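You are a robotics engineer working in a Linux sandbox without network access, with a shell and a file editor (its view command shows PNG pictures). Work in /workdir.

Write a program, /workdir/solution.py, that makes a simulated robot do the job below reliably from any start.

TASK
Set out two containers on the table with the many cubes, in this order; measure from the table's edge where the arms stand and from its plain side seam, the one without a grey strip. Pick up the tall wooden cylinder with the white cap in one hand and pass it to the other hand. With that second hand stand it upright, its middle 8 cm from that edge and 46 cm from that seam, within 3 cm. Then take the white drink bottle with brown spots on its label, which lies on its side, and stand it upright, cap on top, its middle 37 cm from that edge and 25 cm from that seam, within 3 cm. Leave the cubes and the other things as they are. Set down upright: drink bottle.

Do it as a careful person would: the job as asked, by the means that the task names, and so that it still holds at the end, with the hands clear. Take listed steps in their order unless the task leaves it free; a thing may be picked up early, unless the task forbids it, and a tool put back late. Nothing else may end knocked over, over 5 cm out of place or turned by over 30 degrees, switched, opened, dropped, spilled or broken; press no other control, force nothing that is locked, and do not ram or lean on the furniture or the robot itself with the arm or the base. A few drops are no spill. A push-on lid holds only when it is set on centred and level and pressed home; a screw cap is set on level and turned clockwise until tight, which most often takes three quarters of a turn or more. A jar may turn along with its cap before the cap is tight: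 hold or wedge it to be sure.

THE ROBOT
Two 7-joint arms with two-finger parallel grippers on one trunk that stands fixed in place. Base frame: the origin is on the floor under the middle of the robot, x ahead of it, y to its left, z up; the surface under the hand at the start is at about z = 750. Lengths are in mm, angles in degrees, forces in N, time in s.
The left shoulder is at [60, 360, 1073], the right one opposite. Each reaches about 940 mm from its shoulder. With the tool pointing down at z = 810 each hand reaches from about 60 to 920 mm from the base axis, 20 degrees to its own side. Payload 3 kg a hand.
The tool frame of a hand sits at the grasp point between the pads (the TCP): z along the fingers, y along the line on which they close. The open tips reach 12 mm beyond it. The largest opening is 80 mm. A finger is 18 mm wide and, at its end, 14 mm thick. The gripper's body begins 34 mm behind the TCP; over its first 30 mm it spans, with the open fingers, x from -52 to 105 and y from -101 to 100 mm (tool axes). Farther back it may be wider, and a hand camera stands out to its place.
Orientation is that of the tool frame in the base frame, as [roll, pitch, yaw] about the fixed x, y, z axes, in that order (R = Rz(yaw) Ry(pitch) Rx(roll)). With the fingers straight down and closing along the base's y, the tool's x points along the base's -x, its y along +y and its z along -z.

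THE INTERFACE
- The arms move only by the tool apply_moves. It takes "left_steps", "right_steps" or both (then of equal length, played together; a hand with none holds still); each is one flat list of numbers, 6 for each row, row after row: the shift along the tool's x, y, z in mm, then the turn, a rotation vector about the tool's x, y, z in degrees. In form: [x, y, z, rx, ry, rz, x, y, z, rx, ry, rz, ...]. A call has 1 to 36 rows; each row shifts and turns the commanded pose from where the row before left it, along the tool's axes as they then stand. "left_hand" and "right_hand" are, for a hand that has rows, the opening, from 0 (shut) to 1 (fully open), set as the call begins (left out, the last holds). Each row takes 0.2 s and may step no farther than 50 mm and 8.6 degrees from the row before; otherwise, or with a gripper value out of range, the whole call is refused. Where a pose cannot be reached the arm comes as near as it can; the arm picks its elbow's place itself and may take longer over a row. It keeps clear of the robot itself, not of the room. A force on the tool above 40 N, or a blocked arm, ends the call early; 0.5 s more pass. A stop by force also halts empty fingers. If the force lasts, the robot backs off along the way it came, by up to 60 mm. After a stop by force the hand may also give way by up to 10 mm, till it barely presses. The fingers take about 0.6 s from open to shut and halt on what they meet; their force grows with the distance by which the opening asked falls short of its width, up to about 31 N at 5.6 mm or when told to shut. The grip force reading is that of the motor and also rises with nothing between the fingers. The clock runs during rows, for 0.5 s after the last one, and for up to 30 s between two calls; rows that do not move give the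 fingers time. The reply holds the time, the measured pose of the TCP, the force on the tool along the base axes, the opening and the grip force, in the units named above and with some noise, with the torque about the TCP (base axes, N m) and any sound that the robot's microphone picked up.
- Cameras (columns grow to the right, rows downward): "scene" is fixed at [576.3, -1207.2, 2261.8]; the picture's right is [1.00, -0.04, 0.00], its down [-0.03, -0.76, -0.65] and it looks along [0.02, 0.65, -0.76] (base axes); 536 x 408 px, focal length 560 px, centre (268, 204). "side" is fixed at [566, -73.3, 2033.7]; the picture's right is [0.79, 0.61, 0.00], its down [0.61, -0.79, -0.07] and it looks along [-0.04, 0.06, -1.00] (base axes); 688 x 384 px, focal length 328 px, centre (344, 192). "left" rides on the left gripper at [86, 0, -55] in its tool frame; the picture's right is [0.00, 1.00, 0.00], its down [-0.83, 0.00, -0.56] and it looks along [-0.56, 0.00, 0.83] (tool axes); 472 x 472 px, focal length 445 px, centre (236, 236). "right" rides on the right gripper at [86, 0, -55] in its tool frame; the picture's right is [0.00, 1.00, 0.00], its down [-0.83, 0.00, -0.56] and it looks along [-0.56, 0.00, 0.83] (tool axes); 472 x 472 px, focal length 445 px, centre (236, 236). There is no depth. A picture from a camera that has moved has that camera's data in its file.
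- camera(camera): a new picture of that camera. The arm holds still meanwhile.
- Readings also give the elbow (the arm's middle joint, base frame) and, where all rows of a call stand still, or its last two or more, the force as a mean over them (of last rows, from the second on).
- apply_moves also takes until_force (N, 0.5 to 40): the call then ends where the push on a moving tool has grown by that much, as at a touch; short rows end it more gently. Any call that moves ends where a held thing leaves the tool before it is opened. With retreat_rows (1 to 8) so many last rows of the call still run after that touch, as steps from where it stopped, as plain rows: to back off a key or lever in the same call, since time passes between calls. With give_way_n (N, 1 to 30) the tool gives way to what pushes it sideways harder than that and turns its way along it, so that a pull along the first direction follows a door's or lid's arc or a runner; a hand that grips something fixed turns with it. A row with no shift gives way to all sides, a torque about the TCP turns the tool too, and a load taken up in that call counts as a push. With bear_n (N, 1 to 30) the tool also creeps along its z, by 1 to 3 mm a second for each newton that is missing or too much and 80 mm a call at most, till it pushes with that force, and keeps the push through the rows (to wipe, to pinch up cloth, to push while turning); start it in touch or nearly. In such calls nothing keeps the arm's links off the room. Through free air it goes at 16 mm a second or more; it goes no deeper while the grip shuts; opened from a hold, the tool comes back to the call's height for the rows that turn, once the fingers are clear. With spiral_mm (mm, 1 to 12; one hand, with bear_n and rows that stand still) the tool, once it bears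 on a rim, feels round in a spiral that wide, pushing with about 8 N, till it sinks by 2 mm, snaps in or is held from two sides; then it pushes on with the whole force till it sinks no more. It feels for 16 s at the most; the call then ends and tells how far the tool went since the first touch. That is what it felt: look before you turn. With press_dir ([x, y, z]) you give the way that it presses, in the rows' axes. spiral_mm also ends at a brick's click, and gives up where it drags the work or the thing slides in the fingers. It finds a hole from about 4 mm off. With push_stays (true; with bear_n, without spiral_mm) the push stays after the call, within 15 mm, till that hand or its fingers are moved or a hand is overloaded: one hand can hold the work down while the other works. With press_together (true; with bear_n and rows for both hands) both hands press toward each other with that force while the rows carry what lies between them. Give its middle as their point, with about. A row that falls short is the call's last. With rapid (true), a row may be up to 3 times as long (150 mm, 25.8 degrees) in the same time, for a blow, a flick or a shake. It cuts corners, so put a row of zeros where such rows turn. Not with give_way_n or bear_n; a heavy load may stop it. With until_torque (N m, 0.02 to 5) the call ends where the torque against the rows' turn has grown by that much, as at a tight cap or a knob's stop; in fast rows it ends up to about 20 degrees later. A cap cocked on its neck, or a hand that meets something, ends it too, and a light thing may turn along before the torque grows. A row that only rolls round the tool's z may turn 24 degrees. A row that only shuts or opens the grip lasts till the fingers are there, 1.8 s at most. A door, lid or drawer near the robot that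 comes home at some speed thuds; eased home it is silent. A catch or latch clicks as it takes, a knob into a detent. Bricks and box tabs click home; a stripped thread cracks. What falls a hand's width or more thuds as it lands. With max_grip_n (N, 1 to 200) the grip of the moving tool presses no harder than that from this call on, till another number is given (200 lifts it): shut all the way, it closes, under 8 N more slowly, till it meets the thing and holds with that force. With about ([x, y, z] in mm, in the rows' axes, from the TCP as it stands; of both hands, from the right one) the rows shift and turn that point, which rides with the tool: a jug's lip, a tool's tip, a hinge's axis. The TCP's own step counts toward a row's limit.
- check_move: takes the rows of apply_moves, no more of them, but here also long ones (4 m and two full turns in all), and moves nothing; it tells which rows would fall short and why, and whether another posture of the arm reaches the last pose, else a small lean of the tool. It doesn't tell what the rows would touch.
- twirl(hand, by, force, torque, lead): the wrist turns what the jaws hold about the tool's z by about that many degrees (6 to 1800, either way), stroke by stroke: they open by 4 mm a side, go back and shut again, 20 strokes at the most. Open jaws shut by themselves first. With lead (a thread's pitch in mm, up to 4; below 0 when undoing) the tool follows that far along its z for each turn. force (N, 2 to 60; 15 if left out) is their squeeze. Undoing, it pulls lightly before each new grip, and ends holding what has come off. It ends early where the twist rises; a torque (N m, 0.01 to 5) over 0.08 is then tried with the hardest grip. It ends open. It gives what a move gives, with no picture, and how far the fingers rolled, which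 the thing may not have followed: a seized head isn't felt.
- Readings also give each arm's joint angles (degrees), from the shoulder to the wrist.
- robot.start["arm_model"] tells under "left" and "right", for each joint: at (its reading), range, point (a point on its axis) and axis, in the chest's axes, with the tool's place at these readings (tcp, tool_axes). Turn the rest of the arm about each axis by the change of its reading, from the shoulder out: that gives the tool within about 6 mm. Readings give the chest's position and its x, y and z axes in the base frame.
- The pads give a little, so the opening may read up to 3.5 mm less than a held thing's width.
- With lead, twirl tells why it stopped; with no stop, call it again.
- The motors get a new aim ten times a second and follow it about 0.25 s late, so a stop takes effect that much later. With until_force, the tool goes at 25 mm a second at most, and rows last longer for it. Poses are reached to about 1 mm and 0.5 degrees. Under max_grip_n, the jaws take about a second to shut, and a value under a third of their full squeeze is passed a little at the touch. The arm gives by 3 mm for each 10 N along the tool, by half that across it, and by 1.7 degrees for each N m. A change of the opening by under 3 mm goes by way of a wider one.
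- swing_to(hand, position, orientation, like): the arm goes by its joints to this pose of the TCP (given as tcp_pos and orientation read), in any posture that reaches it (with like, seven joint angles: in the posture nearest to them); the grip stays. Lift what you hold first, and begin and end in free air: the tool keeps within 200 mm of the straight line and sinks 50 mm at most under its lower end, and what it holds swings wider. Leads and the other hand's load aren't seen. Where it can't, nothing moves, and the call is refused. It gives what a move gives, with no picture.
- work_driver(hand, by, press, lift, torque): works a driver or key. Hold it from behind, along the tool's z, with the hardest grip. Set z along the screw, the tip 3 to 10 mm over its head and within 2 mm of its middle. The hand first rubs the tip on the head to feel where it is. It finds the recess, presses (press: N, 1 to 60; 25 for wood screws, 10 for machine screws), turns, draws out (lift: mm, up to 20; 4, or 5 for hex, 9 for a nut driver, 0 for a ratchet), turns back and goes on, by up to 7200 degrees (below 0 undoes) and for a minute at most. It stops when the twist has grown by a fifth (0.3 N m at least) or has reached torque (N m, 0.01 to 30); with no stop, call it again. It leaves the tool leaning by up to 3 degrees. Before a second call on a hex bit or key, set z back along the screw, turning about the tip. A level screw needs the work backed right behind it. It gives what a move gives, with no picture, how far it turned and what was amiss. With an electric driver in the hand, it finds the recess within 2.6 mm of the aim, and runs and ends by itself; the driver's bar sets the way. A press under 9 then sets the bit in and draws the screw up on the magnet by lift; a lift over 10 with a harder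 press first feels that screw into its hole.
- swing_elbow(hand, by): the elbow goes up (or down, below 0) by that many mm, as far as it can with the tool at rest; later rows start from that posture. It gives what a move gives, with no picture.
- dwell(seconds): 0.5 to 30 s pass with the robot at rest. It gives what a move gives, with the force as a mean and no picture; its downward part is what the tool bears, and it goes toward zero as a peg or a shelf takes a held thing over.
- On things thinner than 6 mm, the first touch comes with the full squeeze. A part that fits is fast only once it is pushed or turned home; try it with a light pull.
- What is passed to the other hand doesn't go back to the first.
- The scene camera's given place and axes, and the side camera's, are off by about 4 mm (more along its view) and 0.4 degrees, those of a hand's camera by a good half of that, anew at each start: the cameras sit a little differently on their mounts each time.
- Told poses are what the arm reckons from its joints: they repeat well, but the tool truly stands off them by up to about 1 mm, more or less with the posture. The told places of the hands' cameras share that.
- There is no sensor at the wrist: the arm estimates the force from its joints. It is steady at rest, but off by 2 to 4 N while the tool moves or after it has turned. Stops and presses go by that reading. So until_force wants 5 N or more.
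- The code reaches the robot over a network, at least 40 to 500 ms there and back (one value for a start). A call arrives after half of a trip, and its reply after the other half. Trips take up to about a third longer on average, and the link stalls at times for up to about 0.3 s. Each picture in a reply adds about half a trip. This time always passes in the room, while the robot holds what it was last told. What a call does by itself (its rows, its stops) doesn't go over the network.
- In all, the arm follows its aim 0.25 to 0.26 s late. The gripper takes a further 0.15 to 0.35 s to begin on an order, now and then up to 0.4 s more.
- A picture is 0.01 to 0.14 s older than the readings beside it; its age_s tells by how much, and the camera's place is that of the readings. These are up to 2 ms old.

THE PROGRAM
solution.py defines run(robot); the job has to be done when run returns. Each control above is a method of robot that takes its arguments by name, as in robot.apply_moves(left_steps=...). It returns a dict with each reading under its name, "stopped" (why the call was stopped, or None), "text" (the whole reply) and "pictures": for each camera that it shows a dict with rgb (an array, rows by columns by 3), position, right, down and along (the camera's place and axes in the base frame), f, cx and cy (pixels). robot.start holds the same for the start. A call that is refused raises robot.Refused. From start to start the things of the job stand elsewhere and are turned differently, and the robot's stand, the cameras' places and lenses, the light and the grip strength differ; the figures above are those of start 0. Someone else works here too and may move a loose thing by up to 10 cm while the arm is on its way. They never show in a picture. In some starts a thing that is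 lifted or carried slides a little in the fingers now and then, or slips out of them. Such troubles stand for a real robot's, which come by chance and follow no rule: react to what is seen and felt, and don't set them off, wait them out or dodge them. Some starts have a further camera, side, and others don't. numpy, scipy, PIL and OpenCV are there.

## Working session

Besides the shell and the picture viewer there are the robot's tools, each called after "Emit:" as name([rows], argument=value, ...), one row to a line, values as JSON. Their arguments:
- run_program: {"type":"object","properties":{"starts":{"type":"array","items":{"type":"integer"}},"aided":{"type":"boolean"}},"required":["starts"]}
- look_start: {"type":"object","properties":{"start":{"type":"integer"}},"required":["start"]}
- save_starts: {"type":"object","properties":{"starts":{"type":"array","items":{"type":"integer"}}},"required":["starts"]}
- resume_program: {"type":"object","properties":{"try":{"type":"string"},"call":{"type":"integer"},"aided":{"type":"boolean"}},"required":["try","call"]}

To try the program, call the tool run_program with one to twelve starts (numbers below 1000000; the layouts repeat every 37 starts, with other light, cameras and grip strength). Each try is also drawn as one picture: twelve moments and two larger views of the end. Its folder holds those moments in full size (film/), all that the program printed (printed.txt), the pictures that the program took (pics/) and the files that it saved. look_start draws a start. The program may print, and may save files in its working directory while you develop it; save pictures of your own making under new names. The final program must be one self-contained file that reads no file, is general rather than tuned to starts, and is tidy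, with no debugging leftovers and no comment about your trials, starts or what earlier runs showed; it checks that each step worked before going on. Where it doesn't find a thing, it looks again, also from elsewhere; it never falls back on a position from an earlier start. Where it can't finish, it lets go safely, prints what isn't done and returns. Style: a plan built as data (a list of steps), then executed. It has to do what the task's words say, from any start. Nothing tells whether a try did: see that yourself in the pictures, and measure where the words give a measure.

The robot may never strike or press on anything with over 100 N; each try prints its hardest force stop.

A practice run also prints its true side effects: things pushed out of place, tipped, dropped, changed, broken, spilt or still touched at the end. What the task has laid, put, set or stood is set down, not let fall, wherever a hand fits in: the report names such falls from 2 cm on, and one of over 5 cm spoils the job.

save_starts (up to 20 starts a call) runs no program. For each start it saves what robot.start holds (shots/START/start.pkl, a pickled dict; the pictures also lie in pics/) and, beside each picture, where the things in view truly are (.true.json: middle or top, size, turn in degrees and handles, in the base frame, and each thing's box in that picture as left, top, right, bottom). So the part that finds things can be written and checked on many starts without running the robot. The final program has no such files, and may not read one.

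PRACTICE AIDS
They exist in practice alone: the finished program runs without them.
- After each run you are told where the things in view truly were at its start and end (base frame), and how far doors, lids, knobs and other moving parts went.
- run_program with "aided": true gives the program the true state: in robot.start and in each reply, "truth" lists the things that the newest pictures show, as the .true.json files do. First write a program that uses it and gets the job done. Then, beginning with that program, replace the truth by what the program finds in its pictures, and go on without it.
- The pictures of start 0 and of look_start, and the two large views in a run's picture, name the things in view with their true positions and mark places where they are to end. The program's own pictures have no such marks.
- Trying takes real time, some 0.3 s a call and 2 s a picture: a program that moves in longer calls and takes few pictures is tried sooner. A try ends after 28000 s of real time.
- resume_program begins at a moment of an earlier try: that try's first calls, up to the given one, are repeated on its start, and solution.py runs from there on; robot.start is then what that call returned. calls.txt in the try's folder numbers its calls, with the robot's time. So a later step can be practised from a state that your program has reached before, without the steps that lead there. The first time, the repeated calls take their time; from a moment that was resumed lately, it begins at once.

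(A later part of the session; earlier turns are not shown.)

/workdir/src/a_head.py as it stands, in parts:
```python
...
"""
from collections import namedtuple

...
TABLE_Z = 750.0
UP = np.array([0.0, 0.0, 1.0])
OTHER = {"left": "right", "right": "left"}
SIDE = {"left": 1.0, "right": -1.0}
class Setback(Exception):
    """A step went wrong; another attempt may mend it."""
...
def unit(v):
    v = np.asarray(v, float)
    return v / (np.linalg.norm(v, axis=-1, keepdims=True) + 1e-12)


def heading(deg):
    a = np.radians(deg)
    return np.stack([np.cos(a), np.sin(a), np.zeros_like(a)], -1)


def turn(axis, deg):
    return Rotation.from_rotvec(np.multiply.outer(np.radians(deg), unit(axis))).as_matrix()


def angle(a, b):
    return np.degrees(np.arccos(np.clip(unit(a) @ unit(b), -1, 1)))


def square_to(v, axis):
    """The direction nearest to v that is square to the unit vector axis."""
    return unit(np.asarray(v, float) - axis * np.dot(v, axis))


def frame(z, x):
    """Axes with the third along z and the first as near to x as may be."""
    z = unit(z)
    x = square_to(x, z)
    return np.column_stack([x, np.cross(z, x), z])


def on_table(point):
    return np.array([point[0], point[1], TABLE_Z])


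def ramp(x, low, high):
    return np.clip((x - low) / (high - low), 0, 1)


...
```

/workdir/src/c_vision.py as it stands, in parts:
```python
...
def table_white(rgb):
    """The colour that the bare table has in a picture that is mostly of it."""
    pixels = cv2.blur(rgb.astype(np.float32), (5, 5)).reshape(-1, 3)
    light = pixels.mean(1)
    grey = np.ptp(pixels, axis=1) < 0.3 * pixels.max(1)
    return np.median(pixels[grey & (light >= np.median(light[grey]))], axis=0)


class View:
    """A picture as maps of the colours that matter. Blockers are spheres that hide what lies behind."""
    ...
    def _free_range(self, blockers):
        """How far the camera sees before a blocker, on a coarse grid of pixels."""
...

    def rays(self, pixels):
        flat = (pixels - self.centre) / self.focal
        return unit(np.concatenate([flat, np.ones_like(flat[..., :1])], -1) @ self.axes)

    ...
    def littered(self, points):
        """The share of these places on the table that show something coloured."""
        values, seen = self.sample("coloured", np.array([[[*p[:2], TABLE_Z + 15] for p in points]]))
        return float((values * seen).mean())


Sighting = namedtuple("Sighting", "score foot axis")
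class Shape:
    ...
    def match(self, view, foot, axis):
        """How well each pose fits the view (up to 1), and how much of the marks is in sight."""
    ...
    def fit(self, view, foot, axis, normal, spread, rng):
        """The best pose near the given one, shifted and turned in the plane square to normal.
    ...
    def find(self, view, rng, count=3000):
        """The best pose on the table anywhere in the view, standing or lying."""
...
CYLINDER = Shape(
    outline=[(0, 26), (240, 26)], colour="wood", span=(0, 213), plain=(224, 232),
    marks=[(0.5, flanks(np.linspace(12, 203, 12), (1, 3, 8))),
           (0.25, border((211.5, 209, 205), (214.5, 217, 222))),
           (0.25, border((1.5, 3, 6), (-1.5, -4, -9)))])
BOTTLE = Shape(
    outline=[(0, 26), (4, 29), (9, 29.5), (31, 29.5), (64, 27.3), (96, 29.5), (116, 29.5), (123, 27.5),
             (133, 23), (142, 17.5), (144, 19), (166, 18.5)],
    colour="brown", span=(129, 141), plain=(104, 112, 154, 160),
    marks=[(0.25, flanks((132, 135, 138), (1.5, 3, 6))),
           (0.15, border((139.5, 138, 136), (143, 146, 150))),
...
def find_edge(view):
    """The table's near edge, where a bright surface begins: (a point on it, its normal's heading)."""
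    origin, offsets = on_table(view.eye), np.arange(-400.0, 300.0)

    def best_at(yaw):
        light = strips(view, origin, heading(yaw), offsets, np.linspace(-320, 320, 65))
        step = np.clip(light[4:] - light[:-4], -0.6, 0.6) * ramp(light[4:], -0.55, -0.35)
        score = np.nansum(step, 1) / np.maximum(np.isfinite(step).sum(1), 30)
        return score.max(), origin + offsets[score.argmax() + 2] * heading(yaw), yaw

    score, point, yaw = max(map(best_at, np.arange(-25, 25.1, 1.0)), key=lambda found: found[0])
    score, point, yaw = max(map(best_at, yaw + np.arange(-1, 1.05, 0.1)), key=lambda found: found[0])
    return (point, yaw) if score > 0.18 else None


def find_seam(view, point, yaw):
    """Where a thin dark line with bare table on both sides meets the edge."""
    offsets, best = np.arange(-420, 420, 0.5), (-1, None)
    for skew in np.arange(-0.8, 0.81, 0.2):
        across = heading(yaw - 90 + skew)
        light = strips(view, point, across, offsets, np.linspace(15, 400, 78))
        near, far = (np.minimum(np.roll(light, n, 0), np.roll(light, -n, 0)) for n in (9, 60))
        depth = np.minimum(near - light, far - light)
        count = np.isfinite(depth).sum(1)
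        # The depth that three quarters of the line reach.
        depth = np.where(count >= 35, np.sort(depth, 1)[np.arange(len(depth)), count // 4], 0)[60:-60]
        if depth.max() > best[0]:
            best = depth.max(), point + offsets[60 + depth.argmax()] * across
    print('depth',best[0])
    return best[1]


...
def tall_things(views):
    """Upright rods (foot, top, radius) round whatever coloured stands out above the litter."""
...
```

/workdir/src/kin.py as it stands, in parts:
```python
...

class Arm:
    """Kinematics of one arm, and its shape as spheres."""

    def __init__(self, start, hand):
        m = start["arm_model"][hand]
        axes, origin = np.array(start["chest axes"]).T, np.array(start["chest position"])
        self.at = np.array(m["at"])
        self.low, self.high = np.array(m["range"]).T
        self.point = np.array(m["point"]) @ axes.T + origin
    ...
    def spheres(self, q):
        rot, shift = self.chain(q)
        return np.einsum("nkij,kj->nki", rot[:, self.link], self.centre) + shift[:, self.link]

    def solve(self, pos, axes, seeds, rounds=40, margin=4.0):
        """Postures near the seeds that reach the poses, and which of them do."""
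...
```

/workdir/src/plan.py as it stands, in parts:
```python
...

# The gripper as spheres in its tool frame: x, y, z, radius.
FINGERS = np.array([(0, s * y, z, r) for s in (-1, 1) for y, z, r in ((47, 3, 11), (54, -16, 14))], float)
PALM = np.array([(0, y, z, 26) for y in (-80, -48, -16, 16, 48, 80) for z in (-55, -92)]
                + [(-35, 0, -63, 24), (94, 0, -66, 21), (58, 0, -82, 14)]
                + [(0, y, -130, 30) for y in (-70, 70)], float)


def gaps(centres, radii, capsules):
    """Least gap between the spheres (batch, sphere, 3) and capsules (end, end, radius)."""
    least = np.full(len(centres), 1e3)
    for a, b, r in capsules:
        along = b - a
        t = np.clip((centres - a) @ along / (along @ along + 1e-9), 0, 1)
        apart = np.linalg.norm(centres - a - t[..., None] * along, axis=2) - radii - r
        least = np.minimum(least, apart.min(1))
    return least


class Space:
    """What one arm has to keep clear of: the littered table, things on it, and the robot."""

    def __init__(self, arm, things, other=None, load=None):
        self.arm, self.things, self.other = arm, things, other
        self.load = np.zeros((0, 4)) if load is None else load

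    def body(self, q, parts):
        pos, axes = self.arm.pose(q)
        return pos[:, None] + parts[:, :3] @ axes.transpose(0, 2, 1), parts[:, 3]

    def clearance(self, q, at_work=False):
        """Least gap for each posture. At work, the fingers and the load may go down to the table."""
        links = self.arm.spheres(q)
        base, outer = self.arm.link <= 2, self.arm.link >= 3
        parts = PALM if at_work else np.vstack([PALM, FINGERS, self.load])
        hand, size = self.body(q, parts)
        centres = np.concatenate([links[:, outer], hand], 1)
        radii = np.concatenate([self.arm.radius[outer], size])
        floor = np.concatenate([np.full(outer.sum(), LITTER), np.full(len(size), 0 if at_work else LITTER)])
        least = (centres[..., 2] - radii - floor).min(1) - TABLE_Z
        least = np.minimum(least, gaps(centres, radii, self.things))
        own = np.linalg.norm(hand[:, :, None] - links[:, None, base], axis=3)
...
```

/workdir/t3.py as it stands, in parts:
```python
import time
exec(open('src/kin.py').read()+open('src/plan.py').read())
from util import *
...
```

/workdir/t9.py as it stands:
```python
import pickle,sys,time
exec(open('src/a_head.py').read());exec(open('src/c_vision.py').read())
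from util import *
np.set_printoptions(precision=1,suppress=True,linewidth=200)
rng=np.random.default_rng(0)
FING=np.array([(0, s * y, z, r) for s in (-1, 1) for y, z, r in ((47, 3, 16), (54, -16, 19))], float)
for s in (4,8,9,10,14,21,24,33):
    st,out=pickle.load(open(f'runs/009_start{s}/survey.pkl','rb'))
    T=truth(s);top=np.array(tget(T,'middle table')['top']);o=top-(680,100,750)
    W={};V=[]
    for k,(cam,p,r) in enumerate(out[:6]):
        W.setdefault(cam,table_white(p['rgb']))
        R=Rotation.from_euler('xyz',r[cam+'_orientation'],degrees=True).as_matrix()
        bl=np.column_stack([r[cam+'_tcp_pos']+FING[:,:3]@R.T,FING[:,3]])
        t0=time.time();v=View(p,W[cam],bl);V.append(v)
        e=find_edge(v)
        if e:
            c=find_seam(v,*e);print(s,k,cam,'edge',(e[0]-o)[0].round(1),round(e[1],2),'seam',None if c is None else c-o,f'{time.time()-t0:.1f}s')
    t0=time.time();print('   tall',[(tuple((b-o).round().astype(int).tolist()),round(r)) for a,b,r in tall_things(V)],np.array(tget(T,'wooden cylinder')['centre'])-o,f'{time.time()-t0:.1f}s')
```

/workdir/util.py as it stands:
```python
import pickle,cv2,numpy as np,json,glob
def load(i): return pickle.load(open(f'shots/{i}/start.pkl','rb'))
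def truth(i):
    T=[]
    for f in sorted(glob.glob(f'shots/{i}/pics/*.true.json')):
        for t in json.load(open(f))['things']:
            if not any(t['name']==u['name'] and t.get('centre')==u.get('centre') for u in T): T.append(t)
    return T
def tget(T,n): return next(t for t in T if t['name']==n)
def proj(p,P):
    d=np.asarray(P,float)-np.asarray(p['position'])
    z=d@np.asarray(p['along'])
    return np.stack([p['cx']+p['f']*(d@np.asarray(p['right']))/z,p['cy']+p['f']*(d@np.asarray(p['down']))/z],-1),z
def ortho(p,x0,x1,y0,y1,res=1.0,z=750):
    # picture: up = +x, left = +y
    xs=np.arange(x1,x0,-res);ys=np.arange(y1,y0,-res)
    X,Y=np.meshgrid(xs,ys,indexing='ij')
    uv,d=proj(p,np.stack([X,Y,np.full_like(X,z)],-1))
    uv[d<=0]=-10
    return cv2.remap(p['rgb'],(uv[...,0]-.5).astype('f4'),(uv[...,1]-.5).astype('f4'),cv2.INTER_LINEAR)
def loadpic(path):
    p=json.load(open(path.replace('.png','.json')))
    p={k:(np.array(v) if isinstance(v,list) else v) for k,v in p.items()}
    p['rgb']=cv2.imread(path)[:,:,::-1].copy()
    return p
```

```bash
cd /workdir; python - <<'E'
s=open('src/c_vision.py').read()
s=s.replace("(-1, None)","(0.025, None)").replace("    print('depth',best[0])\n","")
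s=s.replace("step = np.clip(light[4:] - light[:-4], -0.6, 0.6) * ramp(light[4:], -0.55, -0.35)","step = (np.exp(light[6:]) - np.exp(light[:-6]))[:-6] * ramp(light[12:], -0.5, -0.3)")
s=s.replace("offsets[score.argmax() + 2]","offsets[score.argmax() + 3]").replace("if score > 0.18 else","if score > 0.13 else")
s=s.replace('''    def rays(self, pixels):''','''    def disregard(self, spheres):
        """Takes the pixels that show these spheres as unseen."""
        self.free[np.isfinite(self._free_range(spheres))] = 0

    def rays(self, pixels):''')
open('src/c_vision.py','w').write(s)
k=open('src/kin.py').read()
arm=k[k.index('class Arm'):].rstrip()+'\n'
open('src/b_arm.py','w').write('''
# ------------------------------------------------------------------------------ arms and paths

'''+arm+'''

# The gripper as spheres in its tool frame: x, y, z, radius.
PALM = np.array([(0, y, z, 26) for y in (-80, -48, -16, 16, 48, 80) for z in (-55, -92)]
                + [(-35, 0, -63, 24), (94, 0, -66, 21), (58, 0, -82, 14)]
                + [(0, y, -130, 30) for y in (-70, 70)], float)


def fingers(opening=80.0):
    return np.array([(0, side * (opening / 2 + y), z, r)
                     for side in (-1, 1) for y, z, r in ((7, 3, 11), (14, -16, 14))])


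def gaps(centres, radii, rods):
    """Least gap between the spheres (batch, sphere, 3) and the rods (end, end, radius)."""
    least = np.full(len(centres), 1e3)
    for a, b, r in rods:
        along = b - a
        t = np.clip((centres - a) @ along / (along @ along + 1e-9), 0, 1)
        apart = np.linalg.norm(centres - a - t[..., None] * along, axis=2) - radii - r
        least = np.minimum(least, apart.min(1))
    return least


class Space:
    """What one arm has to keep clear of: the litter on the table, taller things, and the robot."""

    def __init__(self, arm, litter, rods, other_arm, load):
        self.arm, self.litter, self.rods, self.other_arm, self.load = arm, litter, rods, other_arm, load

    def clearance(self, q, at_work=False):
        """Least gap for each posture. At work, the fingers and the load may go down to the table."""
        links = self.arm.spheres(q)
        base, outer = self.arm.link <= 2, self.arm.link >= 3
        parts = PALM if at_work else np.vstack([PALM, fingers(), self.load])
        pos, axes = self.arm.pose(q)
        hand, size = pos[:, None] + parts[:, :3] @ axes.transpose(0, 2, 1), parts[:, 3]
        centres = np.concatenate([links[:, outer], hand], 1)
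        radii = np.concatenate([self.arm.radius[outer], size])
        floor = np.repeat([self.litter, 25 if at_work else self.litter], [outer.sum(), len(size)])
        own = np.linalg.norm(hand[:, :, None] - links[:, None, base], axis=3)
        other = np.linalg.norm(centres[:, :, None] - self.other_arm[:, :3], axis=3)
        return np.min([(centres[..., 2] - radii - floor).min(1) - TABLE_Z,
                       gaps(centres, radii, self.rods),
                       (own - size[:, None] - self.arm.radius[base]).min((1, 2)),
                       (other - radii[:, None] - self.other_arm[:, 3]).min((1, 2))], axis=0)

    def strain(self, q):
        """Cost of postures near the joints' ends, with a stretched elbow or a twisted shoulder."""
        margin = np.minimum(q - self.arm.low, self.arm.high - q)
        return ((np.maximum(0, 25 - margin) / 12) ** 2).sum(1) + (np.maximum(0, 48 - q[:, 3]) / 10) ** 2 \\
            + ((np.maximum(0, np.abs(q[:, [0, 2]]) - 70) / 40) ** 2).sum(1)

    def choose(self, options, now, rng, then=None):
        """The best option and the postures that run through it, or None.

        An option is (cost, poses) and a pose is (position, axes, at work). Neighbouring poses must be
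        reached in neighbouring postures; the pose then, if given, should not be far off either."""
        arm, stops = self.arm, len(options[0][1])
        seeds = max(14, 200 // len(options))
        low = np.maximum(arm.low, [-80, -50, -80, 40, -160, -20, -360])
        high = np.minimum(arm.high, [80, 80, 80, 160, 160, 170, 360])
        q = rng.uniform(low, high, (len(options), seeds, 7))
        q[:, 0] = now
        q, which = q.reshape(-1, 7), np.repeat(np.arange(len(options)), seeds)
        cost = np.array([option[0] for option in options], float)[which]
        track = np.zeros((len(q), 0, 7))
        for k in range(stops):
            pos, axes, at_work = (np.array(part) for part in zip(*(option[1][k] for option in options)))
            before = q
            q, good = arm.solve(pos[which], axes[which], q, rounds=15 if k else 40)
            gap = self.clearance(q, at_work[0])
            good &= gap > 4
            if k:
                good &= np.abs(q - before).max(1) < 45
            cost = cost + (self.strain(q) + (np.maximum(0, 40 - gap) / 15) ** 2) / stops
            track = np.concatenate([track, q[:, None]], 1)
            q, which, cost, track = q[good], which[good], cost[good], track[good]
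            if not len(q):
                return None
        cost = cost + np.linalg.norm(track[:, 0] - now, axis=1) / 150
        if then is not None:
            after, good = arm.solve(*then, q)
            cost = cost + np.where(good, np.linalg.norm(after - q, axis=1) / 150 + self.strain(after) / 2, 3)
        return which[cost.argmin()], track[cost.argmin()]

    def route(self, start, goal, rng):
        """Postures that lead from start to goal with room to spare, or None."""
        t = np.linspace(0, 1, 40)[:, None]
        ends = np.minimum(self.clearance(np.array([start, goal])) - 4, 35)

        def clear(a, b, room_a, room_b):
            room = np.minimum(35, np.minimum(room_a + 100 * t[:, 0] ** 2, room_b + 100 * (1 - t[:, 0]) ** 2))
            return (self.clearance(a + t * (b - a)) >= room).all()

        if clear(start, goal, *ends):
            return [goal]
        for spread in (12, 25, 45):
            vias = start + rng.uniform(0.1, 0.9, (200, 1)) * (goal - start) + rng.normal(0, spread, (200, 7))
            vias = np.clip(vias, self.arm.low + 8, self.arm.high - 8)
            vias = vias[self.clearance(vias) > 50]
            detour = np.linalg.norm(vias - start, axis=1) + np.linalg.norm(vias - goal, axis=1)
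            for via in vias[np.argsort(detour)[:80]]:
                if clear(start, via, ends[0], 35) and clear(via, goal, 35, ends[1]):
                    return [via, goal]
        return None

''')
E
python t9.py | grep -v tall
cat > src/d_rig.py <<'E'


# ------------------------------------------------------------------------ the things and the robot

class Thing:
    """A container: how it is gripped, where it belongs, where it is and which hand holds it."""

    def __init__(self, name, shape, lean, shy, grip_standing, grips_lying):
        self.name, self.shape = name, shape
        self.lean = lean                    # the fingers point this far toward the foot
        self.shy = shy                      # the tool stops this far short of the axis
        self.grip_standing, self.grips_lying = grip_standing, grips_lying
        self.foot, self.axis = None, UP     # the middle of the foot, and the way to the cap
        self.doubt = 0.0                    # how far off it may be
        self.view = None                    # the last view of it
        self.holder, self.in_hand = None, None
        self.passed_to = None
        self.came_from = self.goal = None

    @property
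    def middle(self):
        return self.foot + self.axis * self.shape.length / 2

    @property
    def standing(self):
        return self.axis[2] > 0.9

    def rod(self):
        inset = self.axis * self.shape.radius / 3
        return self.foot + inset, self.foot + self.axis * self.shape.length - inset, self.shape.radius + self.doubt

    def apart(self, seen):
        """How far its foot or its top is from that of a sighting."""
        shift = seen.foot - self.foot
        return max(np.linalg.norm(shift), np.linalg.norm(shift + (seen.axis - self.axis) * self.shape.length))

    def lose(self):
        """Until it is found again, it may stand anywhere near where it was."""
        self.foot, self.axis, self.doubt, self.holder = on_table(self.middle), UP, 90.0, None

    def grasp(self, height, across):
        """The tool's pose for a grip at that height, with the hand's camera toward the cap."""
        across, lean = square_to(across, self.axis), np.radians(self.lean)
        axes = frame(across * np.cos(lean) - self.axis * np.sin(lean), self.axis)
        return self.foot + height * self.axis - self.shy * across, axes

    def upright_at(self, foot, facing):
        """The holding tool's pose that puts it upright with its foot there, the fingers heading that way."""
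        own_foot, own_axis = self.in_hand
        axes = frame(UP, heading(facing)) @ frame(own_axis, (0, 0, 1)).T
        return foot - axes @ own_foot, axes


class Rig:
    """The robot's moves and looks. It keeps track of what the hands hold."""

    def __init__(self, robot, things):
        self.robot, self.now, self.things = robot, robot.start, things
        self.arms = {hand: Arm(robot.start, hand) for hand in SIDE}
        self.mounts = {hand: self._camera_mount(hand) for hand in SIDE}
        self.white = {}
        self.litter = 260.0     # the height kept clear everywhere; lowered once the table is surveyed
        self.tall = []
        self.whim = 0.0         # chance added to the costs, so that a new attempt goes another way
        self.rng = np.random.default_rng(0)

    def _camera_mount(self, hand):
        (pos, axes), picture = self.pose(hand), self.now["pictures"][hand]
        return axes.T @ (picture["position"] - pos), axes.T @ frame(picture["along"], -np.array(picture["down"]))

    def pose(self, hand):
        turned = Rotation.from_euler("xyz", self.now[hand + "_orientation"], degrees=True)
        return np.array(self.now[hand + "_tcp_pos"], float), turned.as_matrix()

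    def joints(self, hand):
        return np.array(self.now[hand + "_joint angles"], float)

    def opening(self, hand):
        return self.now[hand + "_grip_width"]

    def call(self, action, **args):
        """Runs a control of the robot and returns why it stopped early, if it did."""
        try:
            self.now = action(**args)
        except self.robot.Refused as why:
            raise Setback(f"the robot refused a move ({why})") from None
        for thing in self.things:
            if thing.holder:
                pos, axes = self.pose(thing.holder)
                thing.foot, thing.axis = pos + axes @ thing.in_hand[0], axes @ thing.in_hand[1]
                if self.opening(thing.holder) < 25:
                    thing.lose()
                    raise Setback(f"the {thing.name} slipped out of the hand")
        return self.now["stopped"]

    def hold(self, hand, thing):
        """Notes the thing as held by that hand; the pads centre it between them."""
        pos, axes = self.pose(hand)
        centred = np.array([1.0, 0.0, 1.0])
        thing.holder = hand
        thing.in_hand = (thing.foot - pos) @ axes * centred, unit(thing.axis @ axes * centred)

    def grip(self, hand, opening):
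        self.call(self.robot.apply_moves, **{hand + "_steps": [0.0] * 6, hand + "_hand": opening})

    def wait(self, seconds):
        self.call(self.robot.dwell, seconds=seconds)

    def glide(self, hand, pos, axes, step, **args):
        """Moves the tool on a straight line, step mm a row, and returns why it stopped early."""
        start, start_axes = self.pose(hand)
        twist = Rotation.from_matrix(start_axes.T @ axes).as_rotvec(degrees=True)
        count = int(max(np.linalg.norm(pos - start) / step, np.linalg.norm(twist) / 4)) + 1
        along = Rotation.from_rotvec(np.outer(np.arange(count) / count, twist), degrees=True)
        shifts = along.inv().apply(start_axes.T @ (pos - start) / count)
        rows = np.hstack([shifts, np.tile(twist / count, (count, 1))])
        for first in range(0, count, 36):
            steps = rows[first:first + 36].ravel().tolist()
            stopped = self.call(self.robot.apply_moves, **{hand + "_steps": steps}, **args)
            if stopped:
                return stopped
        return None

    def move(self, hand, pos, axes, step=15):
        """A straight move that has to arrive."""
        stopped = self.glide(hand, pos, axes, step)
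        if stopped or np.linalg.norm(self.pose(hand)[0] - pos) > 8:
            raise Setback(f"the {hand} hand did not arrive ({stopped or 'out of reach'})")

    def shift(self, hand, by, step=20):
        """A straight move that may fall short."""
        pos, axes = self.pose(hand)
        self.glide(hand, pos + by, axes, step)

    def back_off(self, hand, distance):
        self.shift(hand, -distance * self.pose(hand)[1][:, 2], step=15)

    def rise(self, hand, height):
        short = TABLE_Z + height - self.pose(hand)[0][2]
        if short > 0:
            self.shift(hand, short * UP, step=30)

    def body(self, hand, q=None, palm=True):
        """The arm and its hand as spheres, at the present posture or at those given."""
        arm, q = self.arms[hand], np.atleast_2d(self.joints(hand) if q is None else q)
        parts = np.vstack([fingers(self.opening(hand)), PALM][:1 + palm])
        pos, axes = arm.pose(q)
        centres = np.hstack([arm.spheres(q), pos[:, None] + parts[:, :3] @ axes.transpose(0, 2, 1)])
        return np.column_stack([centres.reshape(-1, 3), np.tile([*arm.radius, *parts[:, 3]], len(q))])

    def space(self, hand, target=None, other_track=None):
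        """The room for that hand. Its target is no obstacle, and the other arm may be given a track."""
        pos, axes = self.pose(hand)
        rods, load = list(self.tall), np.zeros((0, 4))
        for thing in self.things:
            if thing.holder == hand:
                load = rod(*thing.rod())
                load[:, :3] = (load[:, :3] - pos) @ axes
            elif thing.foot is not None and thing is not target:
                rods.append(thing.rod())
        return Space(self.arms[hand], self.litter, rods, self.body(OTHER[hand], other_track), load)

    def choose(self, hand, options, then=None, **room):
        options = [(cost + self.whim * self.rng.random(), poses) for cost, poses in options]
        return self.space(hand, **room).choose(options, self.joints(hand), self.rng, then)

    def travel(self, hand, goal):
        """Takes the arm to a posture, round whatever is in the way."""
        route = self.space(hand).route(self.joints(hand), goal, self.rng)
        if route is None:
            raise Setback(f"the {hand} arm has no free way")
        for stop in route:
            start = self.joints(hand)
            pieces = int(np.abs(stop - start).max() / 50) + 1
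            for q in np.linspace(start, stop, pieces + 1)[1:]:
                pos, axes = self.arms[hand].pose(q)
                orientation = Rotation.from_matrix(axes[0]).as_euler("xyz", degrees=True)
                stopped = self.call(self.robot.swing_to, hand=hand, position=pos[0].tolist(),
                                    orientation=orientation.tolist(), like=q.tolist())
                if stopped:
                    raise Setback(f"the {hand} arm was stopped ({stopped})")

    def go(self, hand, options, **room):
        """Travels to the first pose of the best option; returns that option's number and track."""
        chosen = self.choose(hand, options, **room)
        if chosen is None:
            raise Setback(f"the {hand} hand can't get to where it is needed")
        self.travel(hand, chosen[1][0])
        return chosen

    def park(self, hand):
        """Takes an empty hand up and out to its own side."""
        place = np.array([380.0, 430.0 * SIDE[hand], TABLE_Z + 470])
        if np.linalg.norm(self.pose(hand)[0] - place) > 20:
            self.go(hand, [(abs(a) / 90, [(place, frame(-UP, heading(180 + a)), False)]) for a in (-60, 0, 60)])

    def viewpoint(self, hand, eye, target, top):
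        """The tool's pose that aims its camera at the target, with the picture's top toward top."""
        place, mount = self.mounts[hand]
        axes = frame(target - eye, top) @ mount.T
        return eye - axes @ place, axes, False

    def blockers(self, hand, subject):
        """Spheres that can hide the subject from that hand's camera."""
        others = [rod(*thing.rod()) for thing in self.things if thing is not subject and thing.foot is not None]
        return np.vstack([self.body(hand, palm=False), self.body(OTHER[hand]), *others]) + (0, 0, 0, 4)

    def look(self, hand, subject=None):
        picture = self.robot.camera(camera=hand)["pictures"][hand]
        white = self.white.setdefault(hand, table_white(picture["rgb"]))
        return View(picture, white, self.blockers(hand, subject))

    def aim(self, hand, subject, target, distance, bearings, slopes, **room):
        """Brings the camera to look at the target from one of the bearings, given as (cost, degrees)."""
        hiding = np.vstack([self.blockers(hand, subject)[len(self.body(hand, palm=False)):],
                            *(rod(*tall) for tall in self.tall)])
        options = []
        for cost, bearing in bearings:
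            for slope in slopes:
                eye = target + distance * unit(heading(bearing) + np.tan(np.radians(slope)) * UP)
                ends = [(eye, target + h * subject.axis * subject.shape.length, 0) for h in (-0.4, 0.4)]
                hidden = sum(gaps(hiding[None, :, :3], hiding[:, 3], [end])[0] < 15 for end in ends)
                for top in (UP, -UP, heading(bearing + 90), heading(bearing - 90)):
                    options.append((cost + 2.0 * hidden, [self.viewpoint(hand, eye, target, top)]))
        self.go(hand, options, **room)
E
cat > src/e_job.py <<'E'


# ------------------------------------------------------------------------------------- the job

FOUND = 0.48            # the least score of a thing that is searched for
FAR, NEAR = 160, 60     # the hand looks at a thing from these distances before it grips
HOVER = 120             # the height of a carried thing's foot above the table
OFF_GOAL = 20           # a thing farther than this from its place is set down anew
ATTEMPTS = 5


class Job(Rig):
    """The steps. Each one checks its outcome and raises Setback where that is not as it should be."""

    def __init__(self, robot):
        self.cylinder = Thing("cylinder", CYLINDER, lean=5, shy=2, grip_standing=186,
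                              grips_lying=(135, 123, 147, 111, 159))
        self.bottle = Thing("bottle", BOTTLE, lean=12, shy=4, grip_standing=91, grips_lying=(91, 99, 83, 107))
        super().__init__(robot, [self.cylinder, self.bottle])
        self.corner = self.inward = self.sideways = None
        self.first_hand = None

    # ----- looking

    def table_point(self, from_edge, from_seam, height=0.0):
        return self.corner + from_edge * self.inward + from_seam * self.sideways + height * UP

    def look_down(self, eye, target):
        """A view from up there, by the hand on that side, with the other hand out of the way."""
        hand = "left" if eye[1] > 0 else "right"
        if self.pose(OTHER[hand])[0][1] * SIDE[hand] > eye[1] * SIDE[hand] - 380:
            self.park(OTHER[hand])
        self.go(hand, [(abs(a) / 30, [self.viewpoint(hand, eye, target, heading(180 + a))]) for a in (-30, 0, 30)])
        return self.look(hand)

    def measure_table(self):
        """Finds the corner where the plain seam meets the near edge, and the side that the cubes are on."""
        for hand in SIDE:
            self.rise(hand, 420)
        for x, y in (420, -430), (420, -150), (380, -680), (420, 150), (420, 430), (560, -400), (380, 680):
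            view = self.look_down(np.array([x, y, TABLE_Z + 580]), on_table((x, y)))
            edge = find_edge(view)
            corner = find_seam(view, *edge) if edge else None
            if corner is not None:
                break
        else:
            raise Setback("the table's edge and seam are not in sight")
        self.corner, self.inward = corner, heading(edge[1])
        sides = np.array([heading(edge[1] + 90), heading(edge[1] - 90)])
        strip = [(a, b) for a in range(10, 400, 5) for b in range(10, 300, 5)]
        cubes = [view.littered([corner + a * self.inward + b * side for a, b in strip]) for side in sides]
        self.sideways = sides[np.argmax(cubes)]

    def survey(self):
        """Finds the two containers and whatever else stands tall on the table."""
        stations = [((170, 250, 600), (220, 250)), ((120, 30, 650), (500, 350)), ((100, 400, 680), (520, 420)),
                    ((170, 640, 600), (260, 620)), ((150, 760, 650), (500, 520))]
        views = [self.look_down(self.table_point(*eye), self.table_point(*target)) for eye, target in stations]
        for thing in self.things:
            seen = max((thing.shape.find(view, self.rng) for view in views), key=lambda sighting: sighting.score)
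            if seen.score > FOUND:
                self.note(thing, seen, None)
            else:
                self.locate(thing)
            for view in views:
                view.disregard(rod(*thing.rod()) + (0, 0, 0, 10))
        self.tall, self.litter = tall_things(views), 50.0

    def note(self, thing, seen, view):
        thing.foot, thing.axis, thing.doubt, thing.view = seen.foot, seen.axis, 0.0, view
        if thing.holder:
            self.hold(thing.holder, thing)

    def search_near(self, thing, place, bearings):
        """Looks for the thing round that place, and tells whether it is there."""
        hand = "left" if place[1] > 60 else "right"
        self.park(OTHER[hand])
        self.aim(hand, thing, place, 500, bearings, slopes=(55,))
        view = self.look(hand, thing)
        seen = thing.shape.find(view, self.rng)
        if seen.score > FOUND:
            self.note(thing, seen, view)
        return seen.score > FOUND

    def locate(self, thing):
        """Finds the thing afresh: where it was last, else anywhere on the table. One that lies
        is looked at from one of its ends, which tells its foot from its cap."""
        def from_an_end():
            way = np.degrees(np.arctan2(thing.axis[1], thing.axis[0]))
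            return self.search_near(thing, thing.middle,
                                    [(abs(a) / 30, way + end + a) for end in (0, 180) for a in (-30, 0, 30)])

        if not thing.standing and from_an_end():
            return
        places = [self.table_point(a, b, 60) for a in (200, 520) for b in (-100, 200, 500, 750)]
        if thing.foot is not None:
            places = [thing.middle] + sorted(places, key=lambda place: np.linalg.norm(place - thing.middle))
        for place in places:
            if self.search_near(thing, place, [(0, a) for a in range(90, 271, 30)]):
                if thing.standing or from_an_end():
                    return
        raise Setback(f"the {thing.name} is not in sight")

    def follow(self, hand, thing):
        """The thing as that hand's camera now sees it near where it should be, or None."""
        view = self.look(hand, thing)
        normal = self.pose(thing.holder)[1][:, 1] if thing.holder else UP
        fits = [thing.shape.fit(view, thing.foot, thing.axis, normal, spread, self.rng) for spread in ((6, 3), (20, 6))]
        seen = fits[0] if fits[0].score > fits[1].score - 0.03 else fits[1]
        in_sight = thing.shape.match(view, seen.foot[None], seen.axis[None])[1][0]
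        return (seen if seen.score > max(0.25, 0.55 * in_sight) else None), view

    # ----- taking hold

    def grips(self, thing):
        """Ways to take hold of the thing: (cost, height, direction of approach)."""
        if thing.holder:
            pos, axes = self.pose(thing.holder)
            held_at = (pos - thing.foot) @ thing.axis
            return [(0, min(held_at - 52, 140) if held_at > 150 else held_at + 52, -axes[:, 2])]
        if thing.standing:
            return [(0, thing.grip_standing, heading(a)) for a in range(0, 360, 10)]
        ways, aside = [], np.cross(UP, thing.axis)
        for rank, height in enumerate(thing.grips_lying):
            under = [thing.foot + (height + a) * thing.axis + side * b * aside
                     for a in range(-12, 13, 4) for b in range(40, 57, 4) for side in (-1, 1)]
            cost = 0.3 * rank + 20 * thing.view.littered(under)
            ways += [(cost + abs(roll) / 6, height, turn(thing.axis, roll) @ -UP) for roll in (0, -9, 9)]
        return ways

    def plan_grip(self, hand, thing, then=None):
        """The best way for that hand to grip the thing: (height, direction, first posture), or None."""
        ways, options = self.grips(thing), []
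        for cost, height, across in ways:
            pos, axes = thing.grasp(height, across)
            poses = [(pos - back * axes[:, 2], axes, back < FAR) for back in (FAR, NEAR, 0)]
            options.append((cost, poses if thing.holder else poses + [(pos + HOVER * UP, axes, True)]))
        chosen = self.choose(hand, options, then, target=thing)
        return chosen and (*ways[chosen[0]][1:], chosen[1][0])

    def take(self, hand, thing, height, across, posture):
        """Closes the hand on the thing, after making sure from far and from near that it is still there."""
        self.travel(hand, posture)
        for back, allowed in (FAR, 25), (NEAR, 9):
            if back < FAR:
                pos, axes = thing.grasp(height, across)
                self.move(hand, pos - back * axes[:, 2], axes, step=25)
            seen, view = self.follow(hand, thing)
            if seen is None or thing.apart(seen) > allowed:
                self.back_off(hand, FAR - back)
                if not thing.holder:
                    thing.lose()
                elif seen:
                    self.note(thing, seen, view)
                raise Setback(f"the {thing.name} is not where it was")
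            if back == FAR:
                self.note(thing, seen, view)
        self.glide(hand, pos, axes, step=5, until_force=10)
        if np.linalg.norm(self.pose(hand)[0] - pos) > 7:
            raise Setback(f"the hand met something short of the {thing.name}")
        self.grip(hand, 0.0)
        if not -7 < self.opening(hand) - 2 * thing.shape.radius < 4:
            raise Setback(f"the fingers did not close on the {thing.name}")

    def meeting(self, giver):
        """Where the hands meet: the place above the table, and the heading of the giver's fingers."""
        return np.array([470.0, 0.0, TABLE_Z + HOVER]), -90 * SIDE[giver]

    def pick(self, thing):
        """Takes the thing off the table, from standing or lying, and lifts it clear."""
        if thing.holder:
            return
        self.locate(thing)
        for hand in [thing.passed_to] if thing.passed_to else [self.first_hand, OTHER[self.first_hand]]:
            self.park(OTHER[hand])
            place, facing = self.meeting(hand)
            onward = place + thing.grip_standing * UP, frame(heading(facing), UP)
            way = self.plan_grip(hand, thing, onward if thing is self.cylinder and not thing.passed_to else None)
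            if way:
                break
        else:
            raise Setback(f"the {thing.name} is out of reach")
        self.take(hand, thing, *way)
        thing.came_from = on_table(thing.middle)
        self.hold(hand, thing)
        pos, axes = self.pose(hand)
        self.move(hand, pos + HOVER * UP, axes)

    def hand_over(self, thing):
        """Holds the thing upright between the arms; the other hand grips it and the first lets go."""
        if thing.passed_to:
            return
        self.pick(thing)
        giver, taker = thing.holder, OTHER[thing.holder]
        self.park(taker)
        place, facing = self.meeting(giver)
        shifts = np.array([(0, 0, 0), (0, 80, 0), (0, -80, 0), (70, 0, 0), (0, 0, 70)])
        self.go(giver, [(float(shift.any()), [(*thing.upright_at(place + shift, facing), False)]) for shift in shifts])
        way = self.plan_grip(taker, thing)
        if not way:
            raise Setback(f"the {taker} hand can't reach the {thing.name}")
        self.take(taker, thing, *way)
        self.hold(taker, thing)
        self.grip(giver, 1.0)
        self.back_off(giver, 130)
        thing.passed_to = taker

    # ----- setting down

    def free_spot(self, thing, goal):
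        """The spot nearest to the goal where the last view shows bare table."""
        disc = [r * heading(a) for r in np.linspace(8, thing.shape.radius + 3, 4) for a in range(0, 360, 20)]
        spots = [goal] + [goal + r * heading(a) for r in (8, 16) for a in range(0, 360, 30)]
        return min(spots, key=lambda spot: 300 * thing.view.littered(spot + disc) + np.linalg.norm(spot - goal))

    def set_down(self, thing, goal):
        """Lowers the held thing till it touches, while the free hand's camera watches how it sits
        in the fingers; lets go only when it stands upright on the table."""
        hand, watcher = thing.holder, OTHER[thing.holder]
        self.park(watcher)
        facings, options = range(0, 360, 10), []
        for facing in facings:
            pos, axes = thing.upright_at(goal, facing)
            clear = pos - 80 * axes[:, 2]
            options.append((0, [(pos + HOVER * UP, axes, False), (pos, axes, True), (clear, axes, True),
                                (clear + 140 * UP, axes, True)]))
        number, track = self.go(hand, options)
        facing = facings[number]
        self.aim(watcher, thing, goal + (thing.shape.length / 2 + 40) * UP, 230 + 0.7 * thing.shape.length,
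                 [(((90 - a) / 35) ** 2, facing + side * a) for side in (-1, 1) for a in (85, 70, 55, 40)],
                 slopes=(20, 35), other_track=track)
        spot, touched = goal, False
        for _ in range(6):
            seen, view = self.follow(watcher, thing)
            if seen is None:
                raise Setback(f"the {thing.name} can't be made out in the hand")
            self.note(thing, seen, view)
            if touched and thing.foot[2] > TABLE_Z + 14:
                spot = self.free_spot(thing, goal)
            elif touched and angle(thing.axis, UP) < 1.3 and np.linalg.norm((thing.foot - spot)[:2]) < 8:
                self.release(thing)
                return
            if touched:
                self.shift(hand, 12 * UP)
            self.move(hand, *thing.upright_at(spot + 36 * UP, facing))
            touched = self.glide(hand, *thing.upright_at(spot - 14 * UP, facing), step=3, until_force=6)
        raise Setback(f"the {thing.name} does not come to stand")

    def release(self, thing):
        hand, thing.holder = thing.holder, None
        self.grip(hand, 1.0)
        if self.opening(hand) < 72:
            self.grip(hand, 1.0)
        self.back_off(hand, 80)
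        self.shift(hand, 140 * UP, step=25)

    def in_place(self, thing):
        return thing.standing and np.linalg.norm((thing.foot - thing.goal)[:2]) < OFF_GOAL

    def stand(self, thing):
        """Stands the thing at its place, unless it is seen to stand there already."""
        if not thing.holder:
            self.locate(thing)
            if self.in_place(thing):
                return
            self.pick(thing)
        watcher = OTHER[thing.holder]
        self.set_down(thing, thing.goal)
        seen, view = self.follow(watcher, thing)
        if seen is None:
            thing.lose()
            raise Setback(f"the {thing.name} does not stand where it was set down")
        self.note(thing, Sighting(seen.score, on_table(seen.foot), UP), view)
        if not self.in_place(thing):
            raise Setback(f"the {thing.name} stands off its place")

    # ----- the rest

    def mark_place(self, thing, from_edge, from_seam):
        thing.goal = self.table_point(from_edge, from_seam)

    def choose_hands(self, thing):
        """The hand that the thing is passed to is the one on the side of its place."""
        self.first_hand = "right" if thing.goal[1] > thing.middle[1] else "left"

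    def clear_hands(self):
        for hand in SIDE:
            self.park(hand)

    def recover(self):
        """After a setback: lets things come to rest, and takes empty hands away from them."""
        self.wait(2.0)
        holders = [thing.holder for thing in self.things]
        for hand in SIDE:
            if hand in holders:
                self.rise(hand, HOVER + 100)
                continue
            if self.opening(hand) < 72:
                self.grip(hand, 1.0)
            rods = [thing.rod() for thing in self.things if thing.foot is not None]
            if gaps(self.pose(hand)[0][None, None], 0, rods)[0] < 60:
                self.back_off(hand, 90)
                self.rise(hand, 400)

    def let_go(self):
        """Gives up: what is held goes back to the table, and the hands go clear."""
        for thing in self.things:
            with suppress(Setback):
                if thing.holder:
                    self.set_down(thing, thing.came_from)
            with suppress(Setback):
                if thing.holder:
                    pos, axes = self.pose(thing.holder)
                    if self.glide(thing.holder, on_table(pos), axes, step=4, until_force=6):
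                        self.release(thing)
        with suppress(Setback):
            self.recover()
            self.clear_hands()

    def carry_out(self, step):
        """Runs a step, again after a setback, and tells whether it worked."""
        things = {thing.name: thing for thing in self.things}
        for attempt in range(ATTEMPTS):
            self.whim = float(attempt)
            try:
                if attempt:
                    self.recover()
                step.action(self, *(things.get(value, value) for value in step.values))
                return True
            except Setback as trouble:
                print(f"{step.name}: {trouble}")
        return False


Step = namedtuple("Step", "name action values", defaults=[()])

PLAN = [
    Step("measure the table's edge and seam", Job.measure_table),
    Step("find the containers", Job.survey),
    Step("work out the cylinder's place", Job.mark_place, ("cylinder", 80, 460)),
    Step("work out the bottle's place", Job.mark_place, ("bottle", 370, 250)),
    Step("choose the hands", Job.choose_hands, ("cylinder",)),
    Step("pick up the cylinder", Job.pick, ("cylinder",)),
    Step("pass the cylinder to the other hand", Job.hand_over, ("cylinder",)),
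    Step("stand the cylinder at its place", Job.stand, ("cylinder",)),
    Step("pick up the bottle", Job.pick, ("bottle",)),
    Step("stand the bottle at its place", Job.stand, ("bottle",)),
    Step("make sure that the cylinder still stands there", Job.stand, ("cylinder",)),
    Step("make sure that the bottle still stands there", Job.stand, ("bottle",)),
    Step("take the hands clear", Job.clear_hands),
]


def run(robot):
    job = Job(robot)
    for number, step in enumerate(PLAN):
        if not job.carry_out(step):
            job.let_go()
            print("Not done: " + "; ".join(later.name for later in PLAN[number:]))
            return
    print("Done: both containers stand at their places.")
E
sed -i 's/^from collections import namedtuple/from collections import namedtuple\nfrom contextlib import suppress/' src/a_head.py
cat > src/z_dev.py <<'E'


# ---- development shim (never part of the final file)
import sys, time, functools, pickle
_LOG = None
def _log(*a):
    print(*a, file=_LOG, flush=True)
def _r(v, n=0):
    return np.round(np.asarray(v, float), n).tolist() if n else np.round(np.asarray(v, float)).astype(int).tolist()
def _truth(now):
    T = now.get("truth")
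    if not T: return ""
    T = T["things"] if isinstance(T, dict) else T
    return " ".join(f"{t['name'][0]}{_r(t['centre'])}y{t['yaw']:.0f}t{t['tilt']}" for t in T if t["name"] in ("wooden cylinder", "hazelnut drink bottle"))
def _wrap(cls, name, after):
    f = getattr(cls, name)
    @functools.wraps(f)
    def g(self, *a, **k):
        out = f(self, *a, **k)
        after(self, out, a, k)
        return out
    setattr(cls, name, g)
_call = Rig.call
def _call2(self, action, **args):
    try:
        return _call(self, action, **args)
    except Setback as e:
        _log("   SETBACK in call", e); raise
    finally:
        r = self.now
        h = args.get("hand") or ("left" if "left_steps" in args else "right")
        _log("  ", "swing" if "position" in args else "dwell" if "seconds" in args else "rows", h[0], r["clock"], _r(r[h + "_tcp_pos"]), "q", _r(r[h + "_joint angles"]),
             ("dq %d" % np.abs(np.array(args["like"]) - r[h + "_joint angles"]).max()) if "like" in args else "", "w", r[h + "_grip_width"], _truth(r), (r["stopped"] or "")[:90],
             *[l for l in r["text"].split("\n") if "sound" in l or "heard" in l or "thud" in l])
Rig.call = _call2
def _sig(s, shape): return None if s is None else f"sc {s.score:.2f} mid {_r(s.foot + s.axis * shape.length / 2, 1)} axis {_r(s.axis, 3)} tilt {angle(s.axis, UP):.1f}"
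_wrap(Shape, "find", lambda s, o, a, k: _log("FIND", s.colour, _sig(o, s)))
_wrap(Job, "follow", lambda s, o, a, k: _log("FOLLOW", a[0], a[1].name, _sig(o[0], a[1].shape), "apart", o[0] and round(a[1].apart(o[0]), 1),
      "cov", o[0] and round(a[1].shape.match(o[1], o[0].foot[None], o[0].axis[None])[1][0], 2)))
_wrap(Space, "route", lambda s, o, a, k: _log("route", o and len(o), "ends", _r(s.clearance(np.array(a[:2])))))
_VIEWS = []
_look = Rig.look
def _look2(self, hand, subject=None):
    v = _look(self, hand, subject)
    _log("look", hand, "eye", _r(v.eye), "along", _r(v.axes[2], 2))
    return v
Rig.look = _look2
_carry = Job.carry_out
def _carry2(self, step):
    _log("==", step.name, self.now["clock"], f"cpu {time.process_time():.0f}")
    ok = _carry(self, step)
    if step.action is Job.measure_table and ok: _log("CORNER", _r(self.corner, 1), _r(self.inward, 4), _r(self.sideways, 2))
    if step.action is Job.survey: _log("TALL", [(_r(b), round(r)) for a, b, r in self.tall])
    return ok
Job.carry_out = _carry2
_wrap(Job, "recover", lambda s, o, a, k: _log("recovered"))
_init = Setback.__init__
Setback.__init__ = lambda self, *a: (_init(self, *a), _log("SETBACK", *a))[0]
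_run = run
def run(robot):
    global _LOG
    _LOG = open("log.txt", "w")
    _run(robot)
    _log("END")
E
cat > build.sh <<'E'
#!/bin/bash
cd /workdir
cat src/a_head.py src/b_arm.py src/c_vision.py src/d_rig.py src/e_job.py > solution.py
for f in "$@"; do cat src/$f.py >> solution.py; done
python -c "import ast;ast.parse(open('solution.py').read())" && wc -l solution.py
E
chmod +x build.sh; ./build.sh z_dev
```

```text
4 0 right edge 244.0 -0.2 seam [ 244.  -300.6  750. ] 0.9s
4 1 left edge 250.0 -0.1 seam None 0.9s
8 0 right edge 246.5 -0.1 seam [ 246.6 -299.6  750. ] 0.7s
8 1 left edge 247.6 -0.2 seam None 0.6s
9 0 right edge 244.3 0.3 seam [ 244.1 -301.6  750. ] 0.6s
9 1 left edge 254.0 -0.0 seam None 0.7s
10 0 right edge 249.1 -0.0 seam [ 249.7 -299.9  750. ] 0.8s
10 1 left edge 247.6 -0.3 seam None 0.8s
14 0 right edge 251.1 0.2 seam [ 251.1 -303.6  750. ] 0.6s
14 1 left edge 244.8 -0.1 seam None 0.6s
21 0 right edge 246.1 0.2 seam [ 245.5 -302.   750. ] 0.7s
21 1 left edge 246.5 -0.1 seam None 0.6s
24 0 right edge 244.0 0.2 seam [ 243.5 -302.7  750. ] 0.7s
24 1 left edge 247.4 0.3 seam None 0.6s
33 0 right edge 245.7 -0.0 seam [ 246.2 -298.4  750. ] 0.6s
33 1 left edge 248.4 -0.3 seam None 0.7s
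1159 solution.py
```

Emit:
run_program(starts=[0,14], aided=true)

```text
start 0: the program ran to its end; ended at 109 s after 61 calls; force stops 0; side effects: none; picture: runs/010_start0/film.png
truly, at the start (base frame, mm): wooden cylinder middle [657.0, -54.0, 868.0], turned -150.0 degrees; middle table top [680.0, 100.0, 750.0], turned 90.0 degrees; hazelnut drink bottle middle [414.0, -57.0, 779.0], turned -129.0 degrees; white cylinder cap middle [657.0, -54.0, 977.0], turned -150.0 degrees; bottle cap middle [473.0, -106.0, 778.0], turned -129.0 degrees; cube middle [553.0, -220.0, 762.0], turned 108.0 degrees; cube middle [560.0, 318.0, 787.0], turned 113.0 degrees; cube middle [517.0, -94.0, 762.0], turned 96.0 degrees; cube middle [444.0, -170.0, 762.0], turned 141.0 degrees; bottle cap middle [800.0, 371.0, 907.0], turned 65.0 degrees; glue bottle middle [570.0, 211.0, 774.0], turned -88.0 degrees; cube middle [612.0, -287.0, 762.0], turned 139.0 degrees; nozzle cap middle [667.0, 214.0, 773.0], turned -88.0 degrees; cube middle [590.0, 103.0, 787.0], turned 148.0 degrees; cube middle [561.0, 318.0, 762.0], turned 104.0 degrees; yellow spindle middle [557.0, 430.0, 811.0], turned 90.0 degrees
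truly, at the end (base frame, mm): wooden cylinder middle [656.0, -49.0, 868.0], turned -170.0 degrees; middle table top [680.0, 100.0, 750.0], turned 90.0 degrees; hazelnut drink bottle middle [414.0, -57.0, 779.0], turned -129.0 degrees; yellow spindle middle [557.0, 430.0, 811.0], turned 90.0 degrees
truly, parts that move: rolling pin handle turns from 0 (shut) to 360 (open) degrees: 0 at the start, 0 to 0 on the way, 0 at the end
pass the cylinder to the other hand: the left hand can't reach the cylinder
pass the cylinder to the other hand: the left hand can't reach the cylinder
pass the cylinder to the other hand: the left hand can't reach the cylinder
pass the cylinder to the other hand: the left hand can't reach the cylinder
pass the cylinder to the other hand: the cylinder is not where it was
Not done: pass the cylinder to the other hand; stand the cylinder at its place; pick up the bottle; stand the bottle at its place; make sure that the cylinder still stands there; make sure that the bottle still stands there; take the hands clear

start 14: the program ran to its end; ended at 291 s after 181 calls; force stops 0; side effects: none; picture: runs/010_start14/film.png
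truly, at the start (base frame, mm): wooden cylinder middle [973.0, -364.0, 868.0], turned -169.0 degrees; middle table top [680.0, -200.0, 750.0], turned 90.0 degrees; hazelnut drink bottle middle [414.0, -357.0, 779.0], turned -129.0 degrees; cube middle [347.0, -393.0, 762.0], turned 130.0 degrees; cube middle [297.0, -434.0, 762.0], turned 145.0 degrees; yellow spindle middle [557.0, 130.0, 811.0], turned 90.0 degrees; cube middle [560.0, 19.0, 787.0], turned 113.0 degrees; bottle cap middle [473.0, -406.0, 778.0], turned -129.0 degrees; cube middle [444.0, -470.0, 762.0], turned 141.0 degrees; bottle cap middle [800.0, 71.0, 907.0], turned 65.0 degrees; cube middle [317.0, -556.0, 762.0], turned 117.0 degrees; cube middle [376.0, -575.0, 762.0], turned 123.0 degrees; cube middle [527.0, 12.0, 762.0], turned 105.0 degrees; cube middle [561.0, 19.0, 762.0], turned 104.0 degrees; glue bottle middle [570.0, -89.0, 774.0], turned -88.0 degrees; cube middle [604.0, 26.0, 762.0], turned 87.0 degrees
truly, at the end (base frame, mm): wooden cylinder middle [328.0, -144.0, 868.0], turned -124.0 degrees; middle table top [680.0, -200.0, 750.0], turned 90.0 degrees; hazelnut drink bottle middle [414.0, -357.0, 779.0], turned -129.0 degrees; white cylinder cap middle [328.0, -144.0, 977.0], turned -124.0 degrees
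truly, parts that move: rolling pin handle turns from 0 (shut) to 360 (open) degrees: 0 at the start, 0 to 0 on the way, 0 at the end
pass the cylinder to the other hand: the cylinder is not where it was
pass the cylinder to the other hand: the cylinder is not where it was
stand the cylinder at its place: the robot refused a move (it found no way there; nothing moved)
stand the cylinder at its place: the robot refused a move (it found no way there; nothing moved)
stand the cylinder at its place: the robot refused a move (it found no way there; nothing moved)
pick up the bottle: the bottle is not where it was
pick up the bottle: the bottle is not where it was
pick up the bottle: the bottle is not where it was
pick up the bottle: the bottle is not in sight
pick up the bottle: the bottle is not where it was
Not done: pick up the bottle; stand the bottle at its place; make sure that the cylinder still stands there; make sure that the bottle still stands there; take the hands clear
```

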